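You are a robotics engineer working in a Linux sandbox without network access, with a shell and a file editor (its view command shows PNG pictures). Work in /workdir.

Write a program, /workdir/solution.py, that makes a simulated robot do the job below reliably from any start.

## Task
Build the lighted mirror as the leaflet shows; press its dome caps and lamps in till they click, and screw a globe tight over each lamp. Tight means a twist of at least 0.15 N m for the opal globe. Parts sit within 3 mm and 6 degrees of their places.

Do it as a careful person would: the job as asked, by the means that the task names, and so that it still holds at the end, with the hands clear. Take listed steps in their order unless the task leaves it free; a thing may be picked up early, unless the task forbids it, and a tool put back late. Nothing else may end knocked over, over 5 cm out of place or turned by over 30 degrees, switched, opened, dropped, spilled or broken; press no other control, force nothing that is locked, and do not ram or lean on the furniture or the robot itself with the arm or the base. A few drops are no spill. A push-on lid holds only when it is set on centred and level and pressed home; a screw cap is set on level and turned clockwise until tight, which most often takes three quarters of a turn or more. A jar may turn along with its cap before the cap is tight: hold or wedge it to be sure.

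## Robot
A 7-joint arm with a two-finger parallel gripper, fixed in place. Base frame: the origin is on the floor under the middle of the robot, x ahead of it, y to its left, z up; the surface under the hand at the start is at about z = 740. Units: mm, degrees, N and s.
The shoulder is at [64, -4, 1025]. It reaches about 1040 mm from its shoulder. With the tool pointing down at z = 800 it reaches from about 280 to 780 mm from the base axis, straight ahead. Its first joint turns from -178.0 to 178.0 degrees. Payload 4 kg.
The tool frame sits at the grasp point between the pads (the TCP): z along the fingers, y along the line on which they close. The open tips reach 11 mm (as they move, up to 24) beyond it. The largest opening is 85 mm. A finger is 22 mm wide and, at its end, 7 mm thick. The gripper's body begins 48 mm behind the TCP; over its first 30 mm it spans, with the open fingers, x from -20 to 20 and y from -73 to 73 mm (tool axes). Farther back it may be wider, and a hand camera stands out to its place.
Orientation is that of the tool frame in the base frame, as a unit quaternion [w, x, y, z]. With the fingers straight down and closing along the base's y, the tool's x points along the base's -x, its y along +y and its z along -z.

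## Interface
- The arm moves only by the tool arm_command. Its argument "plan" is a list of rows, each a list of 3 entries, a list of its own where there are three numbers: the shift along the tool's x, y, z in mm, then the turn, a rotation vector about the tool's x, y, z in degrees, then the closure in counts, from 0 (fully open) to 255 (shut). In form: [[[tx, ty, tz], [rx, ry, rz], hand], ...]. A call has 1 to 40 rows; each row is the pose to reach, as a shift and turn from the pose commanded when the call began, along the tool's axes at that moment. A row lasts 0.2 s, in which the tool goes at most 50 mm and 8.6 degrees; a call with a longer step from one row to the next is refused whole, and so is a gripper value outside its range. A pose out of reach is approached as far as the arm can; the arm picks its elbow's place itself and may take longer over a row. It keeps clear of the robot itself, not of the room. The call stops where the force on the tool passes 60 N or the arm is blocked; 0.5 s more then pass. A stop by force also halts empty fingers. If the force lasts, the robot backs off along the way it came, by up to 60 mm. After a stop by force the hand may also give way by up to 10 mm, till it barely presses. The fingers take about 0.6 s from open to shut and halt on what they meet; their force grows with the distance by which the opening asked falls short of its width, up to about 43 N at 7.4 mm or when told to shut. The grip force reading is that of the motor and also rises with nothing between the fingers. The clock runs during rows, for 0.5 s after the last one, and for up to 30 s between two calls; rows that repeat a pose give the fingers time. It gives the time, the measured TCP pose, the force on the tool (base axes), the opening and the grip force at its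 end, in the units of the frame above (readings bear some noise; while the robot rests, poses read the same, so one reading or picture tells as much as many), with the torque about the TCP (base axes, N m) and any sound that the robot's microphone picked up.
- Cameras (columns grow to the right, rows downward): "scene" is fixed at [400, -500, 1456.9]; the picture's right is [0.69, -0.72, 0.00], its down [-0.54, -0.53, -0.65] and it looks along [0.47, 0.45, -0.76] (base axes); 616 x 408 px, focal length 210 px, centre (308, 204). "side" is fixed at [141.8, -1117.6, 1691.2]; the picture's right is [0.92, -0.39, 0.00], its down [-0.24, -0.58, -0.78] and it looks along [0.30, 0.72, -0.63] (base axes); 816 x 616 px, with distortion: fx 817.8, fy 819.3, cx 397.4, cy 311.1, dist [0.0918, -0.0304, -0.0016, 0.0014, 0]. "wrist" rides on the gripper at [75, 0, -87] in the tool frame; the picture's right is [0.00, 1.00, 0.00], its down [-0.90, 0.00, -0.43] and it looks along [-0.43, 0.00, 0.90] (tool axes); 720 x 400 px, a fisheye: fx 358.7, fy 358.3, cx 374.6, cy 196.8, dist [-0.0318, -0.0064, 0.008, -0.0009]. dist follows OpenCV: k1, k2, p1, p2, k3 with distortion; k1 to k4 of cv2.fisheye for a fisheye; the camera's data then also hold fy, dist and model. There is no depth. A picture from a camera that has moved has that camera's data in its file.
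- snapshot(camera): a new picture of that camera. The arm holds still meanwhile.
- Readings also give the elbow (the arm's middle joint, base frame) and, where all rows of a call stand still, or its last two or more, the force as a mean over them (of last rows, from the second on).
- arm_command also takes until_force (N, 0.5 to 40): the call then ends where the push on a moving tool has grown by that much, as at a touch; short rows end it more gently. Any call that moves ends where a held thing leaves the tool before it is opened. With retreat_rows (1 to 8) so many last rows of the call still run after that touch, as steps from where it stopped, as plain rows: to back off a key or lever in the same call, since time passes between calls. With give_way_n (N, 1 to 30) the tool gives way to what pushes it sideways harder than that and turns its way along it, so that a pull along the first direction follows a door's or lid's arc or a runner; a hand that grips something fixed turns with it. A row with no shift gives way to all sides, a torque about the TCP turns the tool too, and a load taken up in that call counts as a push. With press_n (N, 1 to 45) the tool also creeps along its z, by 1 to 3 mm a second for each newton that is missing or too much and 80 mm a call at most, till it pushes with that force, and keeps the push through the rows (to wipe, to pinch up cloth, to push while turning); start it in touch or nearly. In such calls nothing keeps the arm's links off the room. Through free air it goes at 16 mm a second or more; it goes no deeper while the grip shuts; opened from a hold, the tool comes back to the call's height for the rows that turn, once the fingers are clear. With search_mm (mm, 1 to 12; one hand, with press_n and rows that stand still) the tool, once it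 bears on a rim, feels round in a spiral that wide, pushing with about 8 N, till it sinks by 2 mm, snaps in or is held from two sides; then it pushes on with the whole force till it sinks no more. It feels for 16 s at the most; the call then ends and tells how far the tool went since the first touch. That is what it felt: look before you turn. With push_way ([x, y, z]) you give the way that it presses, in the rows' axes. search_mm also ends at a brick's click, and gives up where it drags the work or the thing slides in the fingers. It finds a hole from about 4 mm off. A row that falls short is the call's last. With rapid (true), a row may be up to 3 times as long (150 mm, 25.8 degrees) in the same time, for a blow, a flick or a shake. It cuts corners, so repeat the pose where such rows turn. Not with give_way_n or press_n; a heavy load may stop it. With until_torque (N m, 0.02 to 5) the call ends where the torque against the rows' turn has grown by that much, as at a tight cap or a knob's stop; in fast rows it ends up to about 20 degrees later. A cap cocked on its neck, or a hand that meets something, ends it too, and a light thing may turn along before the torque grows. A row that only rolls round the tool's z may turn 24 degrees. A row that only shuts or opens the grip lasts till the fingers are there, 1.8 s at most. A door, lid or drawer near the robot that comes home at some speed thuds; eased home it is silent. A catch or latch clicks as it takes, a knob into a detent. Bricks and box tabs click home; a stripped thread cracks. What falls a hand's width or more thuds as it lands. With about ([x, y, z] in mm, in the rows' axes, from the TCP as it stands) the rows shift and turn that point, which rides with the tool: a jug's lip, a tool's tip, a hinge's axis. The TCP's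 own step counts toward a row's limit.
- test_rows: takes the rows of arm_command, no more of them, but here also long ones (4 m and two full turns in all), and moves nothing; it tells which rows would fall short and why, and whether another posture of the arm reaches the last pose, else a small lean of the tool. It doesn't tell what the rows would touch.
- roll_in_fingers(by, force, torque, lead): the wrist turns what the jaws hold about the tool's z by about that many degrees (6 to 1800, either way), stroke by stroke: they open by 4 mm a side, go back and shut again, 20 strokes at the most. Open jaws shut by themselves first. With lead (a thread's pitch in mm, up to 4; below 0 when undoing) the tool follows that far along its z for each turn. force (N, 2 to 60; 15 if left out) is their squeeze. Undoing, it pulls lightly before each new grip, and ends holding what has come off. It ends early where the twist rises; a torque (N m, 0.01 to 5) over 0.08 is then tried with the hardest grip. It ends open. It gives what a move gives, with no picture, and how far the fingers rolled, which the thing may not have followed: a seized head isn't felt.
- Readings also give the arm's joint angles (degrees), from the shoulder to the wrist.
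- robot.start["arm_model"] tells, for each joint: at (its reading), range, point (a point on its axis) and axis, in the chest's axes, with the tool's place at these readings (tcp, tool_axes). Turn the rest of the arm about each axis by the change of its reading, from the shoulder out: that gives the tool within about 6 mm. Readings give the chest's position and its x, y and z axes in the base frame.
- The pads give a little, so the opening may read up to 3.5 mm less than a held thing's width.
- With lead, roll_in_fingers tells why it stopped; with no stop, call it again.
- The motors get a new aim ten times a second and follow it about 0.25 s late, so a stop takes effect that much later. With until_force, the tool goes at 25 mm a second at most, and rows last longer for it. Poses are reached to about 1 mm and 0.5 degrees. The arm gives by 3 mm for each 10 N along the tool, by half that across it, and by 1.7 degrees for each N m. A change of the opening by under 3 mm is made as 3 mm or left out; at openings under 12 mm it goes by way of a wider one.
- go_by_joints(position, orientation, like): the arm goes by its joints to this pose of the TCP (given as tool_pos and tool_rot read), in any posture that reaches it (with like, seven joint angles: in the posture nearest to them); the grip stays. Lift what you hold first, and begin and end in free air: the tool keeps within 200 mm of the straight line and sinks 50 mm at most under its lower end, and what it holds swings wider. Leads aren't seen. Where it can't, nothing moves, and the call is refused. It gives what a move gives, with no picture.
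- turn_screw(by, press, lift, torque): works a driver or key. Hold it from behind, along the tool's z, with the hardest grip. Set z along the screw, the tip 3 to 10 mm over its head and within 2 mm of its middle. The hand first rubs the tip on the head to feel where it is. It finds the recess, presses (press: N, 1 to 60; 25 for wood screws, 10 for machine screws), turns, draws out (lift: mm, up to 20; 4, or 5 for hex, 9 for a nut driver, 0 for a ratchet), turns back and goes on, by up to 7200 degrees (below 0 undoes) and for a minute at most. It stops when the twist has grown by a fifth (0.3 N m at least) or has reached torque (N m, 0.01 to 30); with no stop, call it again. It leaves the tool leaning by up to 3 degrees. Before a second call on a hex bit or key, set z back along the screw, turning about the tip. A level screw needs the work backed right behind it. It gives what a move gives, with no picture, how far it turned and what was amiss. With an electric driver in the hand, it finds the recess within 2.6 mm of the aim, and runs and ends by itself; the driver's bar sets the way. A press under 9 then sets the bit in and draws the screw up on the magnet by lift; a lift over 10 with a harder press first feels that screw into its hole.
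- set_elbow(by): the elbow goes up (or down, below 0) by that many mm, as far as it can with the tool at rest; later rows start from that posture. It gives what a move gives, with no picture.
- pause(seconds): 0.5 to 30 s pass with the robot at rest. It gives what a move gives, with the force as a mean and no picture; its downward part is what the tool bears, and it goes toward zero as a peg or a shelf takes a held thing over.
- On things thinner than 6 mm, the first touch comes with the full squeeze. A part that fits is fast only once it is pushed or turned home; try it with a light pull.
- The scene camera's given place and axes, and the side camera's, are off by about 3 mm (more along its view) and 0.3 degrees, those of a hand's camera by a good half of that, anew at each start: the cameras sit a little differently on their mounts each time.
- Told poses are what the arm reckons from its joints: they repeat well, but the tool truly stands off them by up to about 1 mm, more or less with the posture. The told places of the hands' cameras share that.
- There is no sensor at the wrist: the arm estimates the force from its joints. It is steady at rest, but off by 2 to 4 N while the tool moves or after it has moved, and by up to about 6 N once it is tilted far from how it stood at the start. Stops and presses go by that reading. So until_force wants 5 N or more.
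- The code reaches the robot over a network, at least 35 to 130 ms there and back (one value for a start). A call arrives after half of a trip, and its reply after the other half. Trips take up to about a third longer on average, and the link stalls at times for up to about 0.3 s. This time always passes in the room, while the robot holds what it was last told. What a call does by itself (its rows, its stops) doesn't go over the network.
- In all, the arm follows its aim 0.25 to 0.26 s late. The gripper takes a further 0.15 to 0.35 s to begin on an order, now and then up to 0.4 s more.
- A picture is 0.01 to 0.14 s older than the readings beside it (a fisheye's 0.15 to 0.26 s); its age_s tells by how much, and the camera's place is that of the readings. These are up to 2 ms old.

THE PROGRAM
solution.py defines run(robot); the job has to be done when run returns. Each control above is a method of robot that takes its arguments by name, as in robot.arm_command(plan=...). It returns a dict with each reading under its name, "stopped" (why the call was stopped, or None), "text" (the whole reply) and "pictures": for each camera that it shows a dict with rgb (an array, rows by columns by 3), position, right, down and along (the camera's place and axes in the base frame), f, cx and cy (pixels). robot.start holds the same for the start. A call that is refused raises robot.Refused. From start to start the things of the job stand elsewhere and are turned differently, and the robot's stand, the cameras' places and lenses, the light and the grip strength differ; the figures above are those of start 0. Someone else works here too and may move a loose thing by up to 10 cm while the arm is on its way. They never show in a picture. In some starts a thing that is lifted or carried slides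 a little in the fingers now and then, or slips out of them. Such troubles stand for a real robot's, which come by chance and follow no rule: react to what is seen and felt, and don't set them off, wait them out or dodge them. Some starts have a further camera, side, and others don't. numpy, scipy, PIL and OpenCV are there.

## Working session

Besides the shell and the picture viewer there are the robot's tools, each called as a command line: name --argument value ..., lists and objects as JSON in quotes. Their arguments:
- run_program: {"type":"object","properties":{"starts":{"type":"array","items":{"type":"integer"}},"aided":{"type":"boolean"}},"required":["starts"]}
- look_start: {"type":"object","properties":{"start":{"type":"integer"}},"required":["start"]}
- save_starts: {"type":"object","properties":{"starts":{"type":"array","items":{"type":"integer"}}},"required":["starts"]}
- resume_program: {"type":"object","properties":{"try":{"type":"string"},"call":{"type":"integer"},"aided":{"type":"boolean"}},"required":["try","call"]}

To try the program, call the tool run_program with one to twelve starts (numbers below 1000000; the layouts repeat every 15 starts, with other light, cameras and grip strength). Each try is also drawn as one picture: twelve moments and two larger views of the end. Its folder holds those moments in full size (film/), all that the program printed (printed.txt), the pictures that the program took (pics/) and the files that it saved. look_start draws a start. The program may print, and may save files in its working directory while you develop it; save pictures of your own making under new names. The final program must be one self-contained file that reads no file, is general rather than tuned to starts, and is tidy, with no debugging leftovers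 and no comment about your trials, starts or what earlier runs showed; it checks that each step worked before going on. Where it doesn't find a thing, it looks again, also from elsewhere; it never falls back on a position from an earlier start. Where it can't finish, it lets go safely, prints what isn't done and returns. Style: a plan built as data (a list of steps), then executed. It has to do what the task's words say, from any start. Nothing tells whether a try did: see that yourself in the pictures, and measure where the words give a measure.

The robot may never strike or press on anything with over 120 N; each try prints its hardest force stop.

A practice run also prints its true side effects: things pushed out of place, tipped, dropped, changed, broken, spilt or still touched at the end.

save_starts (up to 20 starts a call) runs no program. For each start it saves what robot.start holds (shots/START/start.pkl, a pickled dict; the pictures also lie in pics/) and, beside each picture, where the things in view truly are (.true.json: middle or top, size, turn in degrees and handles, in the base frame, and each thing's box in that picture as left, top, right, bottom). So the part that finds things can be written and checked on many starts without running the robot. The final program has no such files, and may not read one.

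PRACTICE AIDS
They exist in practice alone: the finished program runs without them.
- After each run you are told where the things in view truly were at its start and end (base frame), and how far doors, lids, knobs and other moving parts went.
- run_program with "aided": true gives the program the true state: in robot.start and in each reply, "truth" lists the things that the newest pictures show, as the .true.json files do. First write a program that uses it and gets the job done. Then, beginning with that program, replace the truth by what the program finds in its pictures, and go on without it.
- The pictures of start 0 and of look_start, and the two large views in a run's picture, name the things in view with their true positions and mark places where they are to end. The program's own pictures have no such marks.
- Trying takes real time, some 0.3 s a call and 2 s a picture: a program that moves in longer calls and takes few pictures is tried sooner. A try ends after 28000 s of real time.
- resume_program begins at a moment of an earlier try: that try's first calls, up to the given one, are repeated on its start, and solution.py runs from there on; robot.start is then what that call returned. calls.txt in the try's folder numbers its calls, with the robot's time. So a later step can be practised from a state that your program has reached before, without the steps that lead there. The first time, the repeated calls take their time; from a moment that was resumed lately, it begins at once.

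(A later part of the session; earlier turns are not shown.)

```bash
cd /workdir && wc -l src/*.py && cat mk.sh && cat src/00_head.py src/05_sizes.py src/10_geometry.py src/15_hand.py
```

```text
   19 src/00_head.py
   27 src/05_sizes.py
  120 src/10_geometry.py
   49 src/15_hand.py
  111 src/20_camera.py
  188 src/25_fitting.py
  166 src/30_things.py
  357 src/35_table.py
  223 src/50_arm.py
  240 src/55_planner.py
  388 src/60_job.py
 1888 total
#!/bin/bash
# usage: ./mk.sh [dev files appended]
cd /workdir; python3 - "$@" <<'P'
import sys,glob
parts=[open(f).read().strip('\n') for f in sorted(glob.glob('src/*.py'))]
open('lib.py','w').write('\n\n\n'.join(parts)+'\n')
open('solution.py','w').write('\n\n\n'.join(parts+[open(f).read().strip('\n') for f in sys.argv[1:]])+'\n')
P
python3 -m py_compile solution.py
"""Builds the lighted mirror: pane, dome caps, capsule lamps, opal globes.

Lengths are in mm, angles in degrees, and a pose is a 4 x 4 matrix in the base frame.
"""
import copy
import itertools
import math
from dataclasses import dataclass
from functools import cached_property, lru_cache

import cv2
import numpy as np
from scipy import ndimage
from scipy.optimize import least_squares
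from scipy.spatial.transform import Rotation


class Trouble(Exception):
    """A step did not work."""
# ---------------------------------------------------------------- sizes

UPPER_ARM, FOREARM, WRIST_TO_TCP = 420.8, 314.3, 309.5
FULL_SPAN = 735.0                       # from the shoulder to the wrist of the stretched arm
PAD_HALF, PAD_LENGTH = 11.0, 37.5
LENS_RADIUS, PALM_ROW = 1.0, 0.47       # where the fisheye's picture ends, in focal lengths from its centre
PITCHES = np.arange(-45, 61, 7.5)       # at which the hand can work close to the table

# The frame's axes: x away from the switch, z up from the table.
TABLE_GUESS = 740.0
FRAME_HALF, FRAME_TOP, PANEL_HALF = (120, 150), 22.0, (90.1, 70.1)
PINS = [(80, 60), (80, -60), (-80, 60), (-80, -60)]
SOCKETS = [(82, -114), (82, 114), (0, -114), (0, 114), (-82, -114), (-82, 114)]
PIN_TOP = SOCKET_TOP = 34.0
SEAT_HEIGHT = 26.0                      # of the foot of a cap, lamp or globe that is home
PANE_HALF, PANE_THICK = (95, 75), 4.0
BOSS_AT, BOSS_RADIUS, BOSS_TOP = -41.0, 24.8, 22.0
BOARD_HALF, BOARD_TOP = (114, 114), 8.0
RIB_AT, RIB_HALF, RIB_TOP = 54.0, (5, 66), 16.0     # the pane lies on two ribs of its board
RACK_HALF, RACK_TOP, RACK_TO_TRAY = (9.2, 102.3), 20.0, 81.0
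PEGS = [(x, y) for x in (4, 78) for y in (-74, 0, 74)]
LEAFLET_HALF, LEAFLET_LENGTH, LEAFLET_LEAN = (95, 208), 300.0, 30.0
THREAD_PITCH, THREAD_ANGLE = 2.0, 1090.0

# Tints: how much more red and blue than the wood a thing holds.
WHITE, PINK, GOLD, YELLOW = (-0.09, 0.22), (0.07, 0.29), (0.15, -0.4), (0.10, -0.47)
CLOTH_RED = -0.27                       # only the blue cloth holds less red than this
# ---------------------------------------------------------------- geometry

UP = np.array([0.0, 0.0, 1.0])


def rot(vector):
    """The pose that turns by a rotation vector."""
    pose = np.eye(4)
    pose[:3, :3] = cv2.Rodrigues(np.radians(np.asarray(vector, float)))[0]
    return pose


def rot_x(angle):
    return rot([angle, 0, 0])


def rot_y(angle):
    return rot([0, angle, 0])


def rot_z(angle):
    return rot([0, 0, angle])


def shift(x, y, z):
    pose = np.eye(4)
    pose[:3, 3] = x, y, z
    return pose


def flat_pose(x, y, z, yaw):
    return shift(x, y, z) @ rot_z(yaw)


def inverse(pose):
    return np.linalg.inv(pose)


def apply(pose, points):
    return np.asarray(points, float) @ pose[:3, :3].T + pose[:3, 3]


def turn_of(pose):
    """The rotation vector of a pose."""
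    return Rotation.from_matrix(pose[:3, :3]).as_rotvec(degrees=True)


def nudge(six):
    """The pose made of a shift (three numbers) and a rotation vector (three more)."""
    return shift(*six[:3]) @ rot(six[3:6])


def raised(pose, by):
    return shift(0, 0, by) @ pose


def turned_at(pose, turn, point):
    """The pose after a turn (base axes) about a point."""
    return shift(*point) @ turn @ shift(*-np.asarray(point)) @ pose


def bearing(vector):
    return math.degrees(math.atan2(vector[1], vector[0]))


def wrap(angle, period=360.0):
    return (angle + period / 2) % period - period / 2


def norm(vector):
    return float(np.linalg.norm(vector))


def angle_between(a, b):
    return math.degrees(math.atan2(norm(np.cross(a, b)), float(np.dot(a, b))))


def swing(a, b):
    """The least turn that takes direction a to direction b."""
    axis = np.cross(a, b)
    if norm(axis) < 1e-9:
        axis = np.array([1.0, 0.0, 0.0])
    return rot(axis / norm(axis) * angle_between(a, b))


def hand_turn(heading, pitch=0.0):
    """Fingers down with the camera toward heading; a positive pitch lifts the camera's side."""
    return rot_z(heading) @ rot_y(-pitch) @ rot_x(180)


def lean_and_heading(pose):
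    """Splits a tool pose into its lean from the vertical (a rotation vector) and its heading."""
    lean = swing(-UP, pose[:3, 2])
    return turn_of(lean), bearing((lean.T @ pose)[:3, 0])


def box(xs, ys, zs):
    """The corners of a box given by three ranges."""
    return np.array([(x, y, z) for x in xs for y in ys for z in zs], float)


def turned_shape(*rings, count=24):
    """Points on a body of revolution about z, given as (radius, z) pairs."""
    angles = np.arange(count) * 2 * np.pi / count
    return np.array([(r * math.cos(a), r * math.sin(a), z) for r, z in rings for a in angles])


def slab(half, *zs):
    return box((-half[0], half[0]), (-half[1], half[1]), zs)


def dotted(pieces, spacing):
    """Points all over convex pieces, no two in one cube of the spacing's size."""
    shares = np.linspace(0, 1, 25)[:, None, None, None]
    points = np.vstack(list(pieces) + [(p[:, None] * shares + p * (1 - shares)).reshape(-1, 3) for p in pieces])
    return points[np.unique(np.round(points / spacing), axis=0, return_index=True)[1]]


def disc(radius):
    return (np.hypot(*np.mgrid[-radius:radius + 1, -radius:radius + 1]) <= radius + 0.3).astype(np.uint8)
# ---------------------------------------------------------------- the hand's shape (tool axes)

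def tip_of(width):
    """How far the finger tips reach beyond the TCP."""
    return 24.2 - 57.15 * (1 - math.cos(math.asin((width / 2 - 5.3) / 57.15)))


def both_sides(pieces):
    return [piece * [1, side, 1] for piece in pieces for side in (1, -1)]


def pads(width):
    """The pads as they look, with their bevelled tips."""
    face = (10.93, -PAD_LENGTH), (10.93, -3.5), (8.1, 0)
    return both_sides([np.array([(side * x, width / 2 + y, tip_of(width) + z)
                                 for x, z in face for side in (1, -1) for y in (0.13, 6.68)])])


def finger_pieces(width):
    """The fingers as convex pieces, each given by its corners."""
    inner, tip = width / 2, tip_of(width)

    def prism(half, *corners):
        return np.array([(x, y, z) for x in (-half, half) for y, z in corners])

    knuckle = 62 + width * 0.08, -64 - width * 0.28
    return pads(width) + both_sides([
        prism(7.5, (inner + 7, tip - 3), (inner + 12, tip - 3), (inner + 14.5, tip - 7), (inner + 30, tip - 43),
              (inner + 7, tip - 43)),
        prism(14, (inner + 2, tip - 35), (inner + 14, tip - 35), (inner + 30, tip - 41), (inner + 33, tip - 47),
              knuckle, (inner + 2, tip - 55)),
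        prism(20, (inner + 1, tip - 50), (inner + 15, tip - 50), (knuckle[0] - 8, knuckle[1] - 12), (6, -90))])


BODY = [box((-20, 20), (-43, 43), (-48, -78)),
        turned_shape((42, -78), (42, -150), count=12),
        box((-56, 0), (-25, 25), (-85, -125)),
        box((0, 97), (-22, 22), (-84, -120)),
        box((0, 80), (-47, 47), (-135, -175)),
        turned_shape((47, -150), (47, -360), count=8)]


@lru_cache(maxsize=None)
def hand_points(width):
    """Points on the finger tips, and on all the rest of the hand."""
    tip = tip_of(width)
    full_pads = both_sides([box((-PAD_HALF, PAD_HALF), (width / 2, width / 2 + 7), (tip, tip - PAD_LENGTH))])
    pieces = finger_pieces(width)
    return dotted(full_pads + pieces[2:4], 3.5), np.vstack([dotted(pieces[4:], 10), dotted(BODY, 20)])
```

```bash
cd /workdir && cat src/50_arm.py src/55_planner.py
```

```text
# ---------------------------------------------------------------- the arm

SHUT = 255


def closure_for(width):
    return int(round(np.clip((85.0 - width) * 3.0, 0, SHUT)))


class Arm:
    """Moves the tool to poses in the base frame. Rows count from the commanded pose, so that is tracked."""

    def __init__(self, robot):
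        self.robot = robot
        self.state = robot.start
        self.aim = self.pose
        self.aim_samples = 1
        self.clicks = 0
        self.closure = closure_for(self.width)
        self.camera = Camera(robot.start["pictures"]["wrist"], self.pose)
        self.shoulder = np.add(robot.start["chest position"], robot.start["arm_model"]["point"][0]) * [1, 1, 0]
        self.shoulder[2] = robot.start["chest position"][2]

    @property
    def pose(self):
        w, x, y, z = self.state["tool_rot"]
        pose = shift(*self.state["tool_pos"])
        pose[:3, :3] = Rotation.from_quat([x, y, z, w]).as_matrix()
        return pose

    @property
    def width(self):
        return self.state["width"]

    @property
    def stopped(self):
        return self.state["stopped"] or ""

    @property
    def joints(self):
        return self.state["joint angles"]

    def look(self):
        picture = self.robot.snapshot(camera="wrist")["pictures"]["wrist"]
        return View(self.camera, picture["rgb"], self.pose, self.width)

    def aimed(self, point, distance, heading, pitch):
        """The pose at which the camera looks straight at a point."""
        turn = hand_turn(heading, pitch)
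        return shift(*(point - apply(turn @ self.camera.mount, (0, 0, distance)))) @ turn

    # -- reach

    def wrist_of(self, pose):
        return pose[..., :3, 3] - WRIST_TO_TCP * pose[..., :3, 2] - self.shoulder

    def strain(self, poses):
        """How near poses come to the arm's limits: 0 is easy, over 1 is out of reach."""
        wrist = self.wrist_of(poses)
        span = np.linalg.norm(wrist, axis=-1, keepdims=True)
        along = wrist / span
        across = UP - along * along[..., 2:]
        across /= np.linalg.norm(across, axis=-1, keepdims=True)
        foot = np.clip((UPPER_ARM ** 2 - FOREARM ** 2 + span ** 2) / (2 * span), -UPPER_ARM, UPPER_ARM)
        forearm = wrist - along * foot - across * np.sqrt(UPPER_ARM ** 2 - foot ** 2)
        forearm /= np.linalg.norm(forearm, axis=-1, keepdims=True)
        x, y, z = (poses[..., :3, i] for i in range(3))
        bend = np.degrees(np.arccos(np.clip((forearm * z).sum(-1), -1, 1)))
        sideways = np.cross(across, along)
        hinge = np.cross(forearm, z) + 0.3 * sideways
        roll = np.degrees(np.arctan2((hinge * x).sum(-1), -(hinge * y).sum(-1)))
        twist = np.degrees(np.arccos(np.clip((hinge * sideways).sum(-1) / np.linalg.norm(hinge, axis=-1), -1, 1)))
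        heading = np.degrees(np.arctan2(x[..., 1] + y[..., 0], x[..., 0] - y[..., 1])
                             - np.arctan2(wrist[..., 1], wrist[..., 0]))
        span = span[..., 0]
        return np.maximum.reduce([(span - 620) / (FULL_SPAN - 620), (400 - span) / 90, (bend - 80) / 25,
                                  (30 - bend) / 40, (np.abs(roll) - 105) / 45, (np.abs(wrap(heading)) - 120) / 45,
                                  (twist - 70) / 40, np.zeros_like(span)])

    @property
    def awkward(self):
        """Whether the arm has drifted far from its plain posture."""
        return self.state["elbow"][2] < self.shoulder[2] + 60 or (self.joints[5] < -20 and abs(self.joints[4]) > 90)

    def reaches(self, *goals):
        """Whether the arm can go straight through these poses in its present posture."""
        poses = [self.aim]
        for goal in goals:
            poses += self.path(poses[-1], goal, 90.0, 16.0)
        picks = np.unique(np.linspace(1, len(poses) - 1, 40).round().astype(int))
        steps = [inverse(self.aim) @ poses[i] for i in picks]
        plan = [[step[:3, 3].tolist(), turn_of(step).tolist(), self.closure] for step in steps]
        return "would fall short" not in self.robot.test_rows(plan=plan)["text"]

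    def eased(self, pose, span=FULL_SPAN):
        """The pose, leant about the TCP as little as brings the wrist within span of the shoulder."""
        for _ in range(3):
            wrist = self.wrist_of(pose)
            axis = np.cross(pose[:3, 2], wrist) / norm(wrist)
            if norm(wrist) > span and norm(axis) > 0.3:
                lean = math.degrees((norm(wrist) - span) / WRIST_TO_TCP) / norm(axis) ** 2
                pose = turned_at(pose, rot(axis * lean), pose[:3, 3])
        return pose

    def path(self, start, goal, step=45.0, turn=8.0):
        """Poses from start to goal; the hand turns the way round that its last joint allows."""
        (lean0, heading0), (lean1, heading1) = lean_and_heading(start), lean_and_heading(goal)
        side0, side1 = bearing(self.wrist_of(start)), bearing(self.wrist_of(goal))
        roll0 = wrap(heading0 - side0)
        if abs(roll0) > 150 and abs(self.joints[6]) > 100:
            roll0 = self.joints[6] + wrap(roll0 - self.joints[6])
        spin = wrap(heading1 - heading0)
        if abs(spin) > 10:
            spin = wrap(heading1 - side1) + side1 - roll0 - side0
        way = goal[:3, 3] - start[:3, 3]
        count = max(1, math.ceil(norm(way) / step), math.ceil(math.hypot(norm(lean1 - lean0), spin) / turn))
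        while True:
            poses = [self.eased(shift(*(start[:3, 3] + way * t)) @ rot(lean0 + (lean1 - lean0) * t)
                                @ hand_turn(heading0 + spin * t)) for t in np.arange(count + 1) / count]
            if max(norm(turn_of(a.T @ b)) for a, b in zip(poses, poses[1:])) <= turn + 0.01:
                return poses[1:]
            count += 1

    # -- moves

    def rows(self, rows, **options):
        """One call of arm_command; rows are (shift, turn) pairs."""
        plan = [[[float(v) for v in way], [float(v) for v in turn], self.closure] for way, turn in rows]
        self.state = self.robot.arm_command(plan=plan, **options)
        self.clicks += any(line.startswith("heard") and ("snap" in line or "click" in line)
                           for line in self.state["text"].splitlines())
        way, turn = rows[-1]
        if "on the row's line" in self.state["text"] and norm(way) > 1 and norm(turn) < 2:
            share = np.dot(way, (inverse(self.aim) @ self.pose)[:3, 3]) / np.dot(way, way)
            self.aim, self.aim_samples = self.aim @ nudge(share * np.concatenate(rows[-1])), min(self.aim_samples, 2)
        elif self.stopped or "press_n" in options:
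            self.aim, self.aim_samples = self.pose, 0
        else:
            self.aim = self.aim @ nudge(np.concatenate(rows[-1]))

    def _learn_aim(self):
        """In free air the tool stands at the commanded pose but for friction, which averages out."""
        miss = inverse(self.aim) @ self.pose
        if norm(miss[:3, 3]) > 2.5 or norm(turn_of(miss)) > 1.5:
            self.aim_samples = 0
        self.aim_samples += 1
        self.aim = self.aim @ nudge(np.concatenate([miss[:3, 3], turn_of(miss)]) * max(1 / self.aim_samples, 0.2))

    def follow(self, poses, rest=2, **options):
        """Goes through poses in as few calls as will do; returns False where a call was stopped."""
        poses = list(poses) + [poses[-1]] * rest
        while poses:
            rows, base = [], inverse(self.aim)
            for pose in poses[:40]:
                local = base @ pose
                way, turn = local[:3, 3], turn_of(local)
                last_way, last_turn = rows[-1] if rows else (np.zeros(3), np.zeros(3))
                if rows and (norm(turn - last_turn) > 8.5 or norm(way - last_way) > 49.5):
                    break
                rows.append((way, turn))
            self.rows(rows, **options)
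            if self.stopped:
                return False
            poses = poses[len(rows):]
        return True

    def move(self, *goals, step=40.0):
        """Straight moves through free air, easing round the corners."""
        poses = [self.aim]
        for goal in goals:
            poses += self.path(poses[-1], goal, step, 7.5)
            poses.append(poses[-1])
        if not self.follow(poses[1:], rest=1):
            raise Trouble(f"the arm {self.stopped}")
        miss = inverse(self.aim) @ self.pose
        self._learn_aim()
        if norm(miss[:3, 3]) > 8 or norm(turn_of(miss)) > 4:
            raise Trouble("the arm fell short of a pose")

    def rise(self, by, step=15.0):
        self.move(raised(self.aim, by), step=step)

    def lower(self, goal, beyond, force=7.0, gently=7.0):
        """Sinks to goal, or up to so far beyond, until it touches. Gives the height over goal at which it ended."""
        near = raised(goal, min(gently, self.aim[2, 3] - goal[2, 3]))
        poses = self.path(self.aim, near, 5.0) + self.path(near, raised(goal, -beyond), 1.3)
        if not self.follow(poses, rest=1, until_force=force) and "as was asked" not in self.stopped:
            raise Trouble(f"the arm {self.stopped}")
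        return self.pose[2, 3] - goal[2, 3]

    def press(self, force):
        """Pushes straight down, from a touch, until the push has grown by force."""
        self.lower(self.aim, 0.8 * force + 6, force)

    def search(self, force, width):
        """Feels for a hole under what the hand holds."""
        self.stay(10, press_n=force, search_mm=width, push_way=(-self.aim[2, :3]).tolist())

    def roll(self, angle):
        """Turns the hand about its own axis."""
        turns = np.linspace(0, angle, math.ceil(abs(angle) / 20) + 1)[1:]
        self.rows([(np.zeros(3), turn * UP) for turn in [*turns, angle]])
        if self.stopped:
            raise Trouble(f"the arm {self.stopped}")

    def go_by_joints(self, goal):
        """Goes to a pose in the plain posture, elbow up."""
        side = bearing(self.wrist_of(goal))
        x, y, z, w = Rotation.from_matrix(goal[:3, :3]).as_quat()
        like = [side, 20.0, 0.0, 90.0, 0.0, 60.0, wrap(lean_and_heading(goal)[1] - side)]
        self.state = self.robot.go_by_joints(position=goal[:3, 3].tolist(), orientation=[w, x, y, z], like=like)
        self.aim, self.aim_samples = (self.pose, 0) if self.stopped else (goal, 2)

    def stay(self, rows=1, **options):
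        self.rows([(np.zeros(3), np.zeros(3))] * rows, **options)

    def open(self, width):
        self.closure = closure_for(width)
        self.stay()

    def shut(self):
        self.closure = SHUT
        self.stay()
# ---------------------------------------------------------------- choosing grasps, places and ways

STAGING_COST = 3.0      # of putting a part down to take it anew
CORE = box((-3, 0, 3), (-3, 0, 3), (-3, 0, 3))


@dataclass
class Hold:
    """A thing in the hand: its pose in the tool's axes, its points there, and its width between the pads."""
    kind: Kind
    pose: np.ndarray
    width: float

    @property
    def points(self):
        return apply(self.pose, PANE_POINTS if self.kind is None else self.kind.points[::3])

    @property
    def square(self):
        """Whether the pads bear on its sides, so that pitching the hand tilts it."""
        return abs(self.pose[1, 2]) < 0.15

    @property
    def pitch(self):
        """The hand's pitch at which it stands upright."""
        return math.degrees(math.atan2(self.pose[0, 2], -self.pose[2, 2]))

    @property
    def ready(self):
        return self.square and self.kind.pitches[0] <= self.pitch <= self.kind.pitches[1]

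    def best_rest(self, pitch_now):
        """The number of the handiest rest in which it can be put down, and the hand's pitch for that."""
        if self.square:
            for number, tilt in enumerate(self.kind.rests):
                pitch = min(wrap(self.pitch + tilt), wrap(self.pitch - tilt), key=lambda p: abs(p - 8))
                if PITCHES[0] - 3 <= pitch <= PITCHES[-1] + 3:
                    return number, pitch
        return len(self.kind.rests) - 1, pitch_now

    def drop(self, pitch):
        """How far it hangs over the table when the finger tips touch."""
        turn, tips = hand_turn(0, pitch), box((-PAD_HALF, PAD_HALF), (0,), (tip_of(self.width),))
        return max(0.0, apply(turn, self.points)[:, 2].min() - apply(turn, tips)[:, 2].min())


@dataclass
class Choice:
    """A pose for the tool, with what goes with it."""
    cost: float
    tool: np.ndarray = None
    opening: float = None
    hold: Hold = None
    place: tuple = None


NO_CHOICE = Choice(math.inf)


class Planner:
    def __init__(self, arm, table):
        self.arm, self.table = arm, table
        self.random = np.random.default_rng(0)
        self.whim = 0.0     # grows after a failure, so that the next choice is another

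    def effort(self, poses):
        """The cost of poses for the arm."""
        strain = self.arm.strain(poses)
        return np.where(strain > 1.02, np.inf, 1.5 * strain ** 3) + self.whim * self.random.random(np.shape(strain))

    def viewpoints(self, centre, relief):
        """Two poses from which the camera sees a point closely, from different sides."""
        side = bearing(centre - self.arm.shoulder)
        options = list(itertools.product((190, 260), (0, -40, 40, -80, 80), (0, 15, 30, 45, 60), (0, -45, 45, -90, 90)))
        poses = np.array([self.arm.aimed(centre, distance, side + turn, pitch) @ shift(-25, across, 0)
                          for distance, turn, pitch, across in options])
        eyes = (poses @ self.arm.camera.mount)[:, :3, 3]
        costs = self.effort(poses) + [abs(angle_between(eye - centre, UP) - 30) / 25 + distance / 90 + abs(turn) / 200
                                      + 5 * (not relief.shows(eye, centre))
                                      for eye, (distance, turn, _, _) in zip(eyes, options)]
        costs[relief.hand_lack(poses, 85, 12) > -15] = np.inf
        first = costs.argmin()
        costs += [abs(angle_between(eye - centre, eyes[first] - centre) - 55) / 20
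                  + norm(turn_of(pose.T @ poses[first])) / 100 for eye, pose in zip(eyes, poses)]
        if np.isinf(costs.min()):
            raise Trouble("no way to look at a part")
        return poses[first], poses[costs.argmin()]

    # -- grasps

    def grasp(self, part, relief, to_use=True):
        """The best way to take a part: to put it in, or else to put it down so that it then can be."""
        kind, options = part.kind, []
        if part.tilt < 10 or part.tilt > 170:
            headings = range(0, 360, 15)
        else:
            headings = bearing(part.pose[:3, 2]) + np.arange(0, 360, 30 if kind is GLOBE else 90)
        for heading, pitch in itertools.product(headings, PITCHES):
            turn = hand_turn(heading, pitch)
            hold = Hold(kind, turn.T @ part.pose, np.ptp(part.points @ turn[:3, 1]))
            cost = self.effort(shift(*part.centre + 8 * UP - 15 * turn[:3, 2]) @ turn) + 1.5 * (not hold.square)
            if hold.ready and to_use:
                cost += abs(hold.pitch + 30 * (kind is LAMP)) / (150 if kind is LAMP else 30)
            else:
                cost += STAGING_COST * (1 + hold.best_rest(pitch)[0]) + abs(pitch) / 200
            options.append((float(cost), heading, pitch, hold))
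        best = NO_CHOICE
        for cost, heading, pitch, hold in sorted(options, key=lambda option: option[0]):
            if cost >= best.cost:
                break
            choice = self.fit_fingers(part, heading, pitch, hold, relief, hold.ready and to_use)
            choice.cost += cost
            if choice.cost < best.cost and hold.ready and to_use:
                choice.cost += min(self.seating(choice.hold, relief).cost, STAGING_COST + 1)
            best = min(best, choice, key=lambda c: c.cost)
        return best

    def fit_fingers(self, part, heading, pitch, hold, relief, ready):
        """Tries the fingers at some places along a part, each as low as the things round it allow."""
        kind, turn, width = part.kind, hand_turn(heading, pitch), hold.width
        ahead, side, tip = rot_z(heading)[:3, 0], turn[:3, 1], tip_of(width)
        sin, cos = math.sin(math.radians(pitch)), math.cos(math.radians(pitch))
        contacts = apply(part.pose, kind.contacts) if hold.square or kind is GLOBE else part.centre + CORE
        middle, spread = contacts.mean(0), part.points @ side
        middle = middle + side * ((spread.min() + spread.max()) / 2 - middle @ side)
        offsets = np.arange(-12, 12.1, 3 if kind is GLOBE else 1.5)
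        poses = np.array([shift(*(middle + ahead * (11 * sin + offset) - 13 * cos * UP - tip * turn[:3, 2])) @ turn
                          for offset in offsets])

        def grip_at(lifts):
            local = (contacts - (poses[:, :3, 3] + lifts[:, None] * UP)[:, None]) @ turn[:3, :3]
            depth = np.minimum(PAD_HALF - np.abs(local[..., 0]), tip - local[..., 2])
            return np.clip(depth, 0, 1).mean(1), np.clip(depth / 4, 0, 1).mean(1)

        def bare_at(lifts):
            corners = apply(turn, box((-PAD_HALF, PAD_HALF), (0,), (tip,))) - part.pose[:3, 3]
            return (corners @ part.pose[:3, 2]).min() + (poses[:, :3, 3] + lifts[:, None] * UP) @ part.pose[:3, 2]

        least = 0.9 if kind is GLOBE else 0.4 if hold.square else 0.6
        shut = relief.lack(poses, hand_points(round(width))[0], 0)
        best = Choice(math.inf)
        for gap, penalty in ((18, 0.0), (10, 0.2), (5, 0.6)):
            lifts, safe_lifts = (np.maximum(np.maximum(relief.hand_lack(poses, width + gap, margin) + 0.5, shut) + 0.8, 0)
                                 for margin in (2, 6))
            share, firm = grip_at(lifts)
            costs = np.where(share < least, np.inf, penalty + 1.5 * (1 - firm) + 2 * (share - grip_at(safe_lifts)[0]))
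            costs[ready & (bare_at(lifts) < kind.bare)] = np.inf
            for i in np.argsort(costs):
                if costs[i] >= best.cost:
                    break
                tool = raised(poses[i], lifts[i])
                held = Hold(kind, inverse(tool) @ part.pose, width)
                cost = costs[i] + (0 if ready else (held.drop(held.best_rest(pitch)[1]) / 4) ** 2)
                if cost < best.cost:
                    best = Choice(cost, tool, width + gap, held)
        return best

    def seating(self, hold, relief):
        """The best free pin or socket for a held part, and the way round to put it in."""
        kind = hold.kind
        places = [at for at in (PINS if kind is CAP else SOCKETS) if (kind, at) not in self.table.seated]
        if kind is GLOBE:
            places = [at for at in places if (LAMP, at) in self.table.seated]
        if not places:
            return NO_CHOICE
        options = list(itertools.product(places, 90 + np.arange(kind.spins) * 360 / kind.spins))
        to_tool = inverse(hold.pose)
        poses = np.array([self.table.frame @ flat_pose(*at, SEAT_HEIGHT, spin) @ to_tool for at, spin in options])
        costs = self.effort(poses)
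        costs += 0.25 * np.array([places.index(at) for at, _ in options]) - min(costs.min(), 1) * (kind is GLOBE)
        best = NO_CHOICE
        for i in np.argsort(costs):
            if costs[i] >= best.cost:
                break
            tight, wide = (relief.hand_lack(poses[i:i + 1], hold.width + 9, margin)[0] for margin in (0, 4))
            cost = costs[i] + 0.8 * (wide > 0.5)
            if tight < (0.5 if kind is CAP else -1.5) and cost < best.cost:
                best = Choice(cost, poses[i], place=options[i])
        return best

    def resting_place(self, hold, to_use, away_from):
        """Where to put a held part down, so that it can be taken again in a better way."""
        table, chart, kind = self.table, self.table.chart, hold.kind
        relief = table.relief()
        spots = chart.ground[10::20, 10::20].reshape(-1, 3)
        spots = spots[chart.at(table.inland, spots)]
        lowest = chart.at(cv2.erode(relief.heights, disc(22)), spots)
        flat = (relief.at(spots, 44) < lowest + 1) & (lowest < chart.level + 1)
        spots = np.column_stack([spots[:, :2], lowest])[flat]
        costs = (np.abs(np.linalg.norm((spots - self.arm.shoulder)[:, :2], axis=1) - 480) / 150
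                 + np.linalg.norm(spots - away_from, axis=1) / 1500
                 + np.linalg.norm(spots - table.frame[:3, 3], axis=1) / 300 + (relief.at(spots, 90) - spots[:, 2]) / 60
                 + 3 * (np.linalg.norm(spots - away_from, axis=1) < 100) * (not to_use)
                 + self.whim * self.random.random(len(spots)))
        pitch = hold.best_rest(math.degrees(math.asin(self.arm.aim[2, 0])))[1]
        best = NO_CHOICE
        for i in np.argsort(costs)[:4]:
            for heading in range(0, 360, 30):
                turn = hand_turn(heading, pitch)
                points = apply(turn, hold.points)
                tool = shift(*(spots[i] - [*points[:, :2].mean(0), points[:, 2].min()])) @ turn
                lying, tool = Part(kind, tool @ hold.pose), raised(tool, hold.drop(pitch))
                cost = costs[i] + self.effort(tool)
                if cost < best.cost and relief.hand_lack(tool[None], hold.width + 14, 8)[0] < 1.5:
                    cost += min(self.grasp(lying, relief).cost, 20) if to_use else 0
                    best = min(best, Choice(cost, tool, hold=Hold(kind, inverse(tool) @ lying.pose, hold.width)),
                               key=lambda c: c.cost)
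        if best is NO_CHOICE:
            raise Trouble("no free place on the table")
        return best

    # -- ways

    def route(self, goal, hold):
        """Corners of a way to goal: up, across at a height that clears everything, and down."""
        arm, relief, start = self.arm, self.table.relief(), self.arm.aim
        middle = (start[:3, 3] + goal[:3, 3]) / 2
        hub = apply(self.table.frame, (-90, apply(inverse(self.table.frame), middle)[1], 130))
        vias = [[shift(*point) @ hand_turn(bearing(point - arm.shoulder) + turn, pitch)]
                for point in (middle, hub) for turn, pitch in ((0, 10), (-70, 0), (70, 0))]
        width, found = max(arm.width, 85 - arm.closure / 3), []
        for via in [[]] + vias:
            stops = [start] + via + [goal]
            poses = np.array([start] + [p for a, b in zip(stops, stops[1:]) for p in arm.path(a, b, 14.0)])
            lack = relief.hand_lack(poses, width, 8)
            if hold is not None:
                lack = np.maximum(lack, relief.lack(poses, hold.points, 8))
            if lack.max() > -12:
                level = (poses[:, 2, 3] + lack).max() + 18
                poses[:, 2, 3] = np.maximum(poses[:, 2, 3], level)
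                stops = [start] + [raised(stop, max(level - stop[2, 3], 0)) for stop in stops] + [goal]
            strain = arm.strain(np.array([arm.eased(pose, FULL_SPAN - 10) for pose in poses[::2]]))
            length = sum(norm(a[:3, 3] - b[:3, 3]) for a, b in zip(stops, stops[1:]))
            excess = max(strain.max() - max(strain[0], strain[-1], 0.95), 0)
            found.append((length + 60 * len(via) + 1500 * excess, stops))
            if not via and excess == 0 and length < norm(start[:3, 3] - goal[:3, 3]) + 160:
                break
        stops = min(found, key=lambda option: option[0])[1]
        corners = [b for a, b in zip(stops, stops[1:-1]) if not np.allclose(a, b) and not np.allclose(b, goal)]
        return [arm.eased(corner, FULL_SPAN - 10) for corner in corners] + [goal]
```

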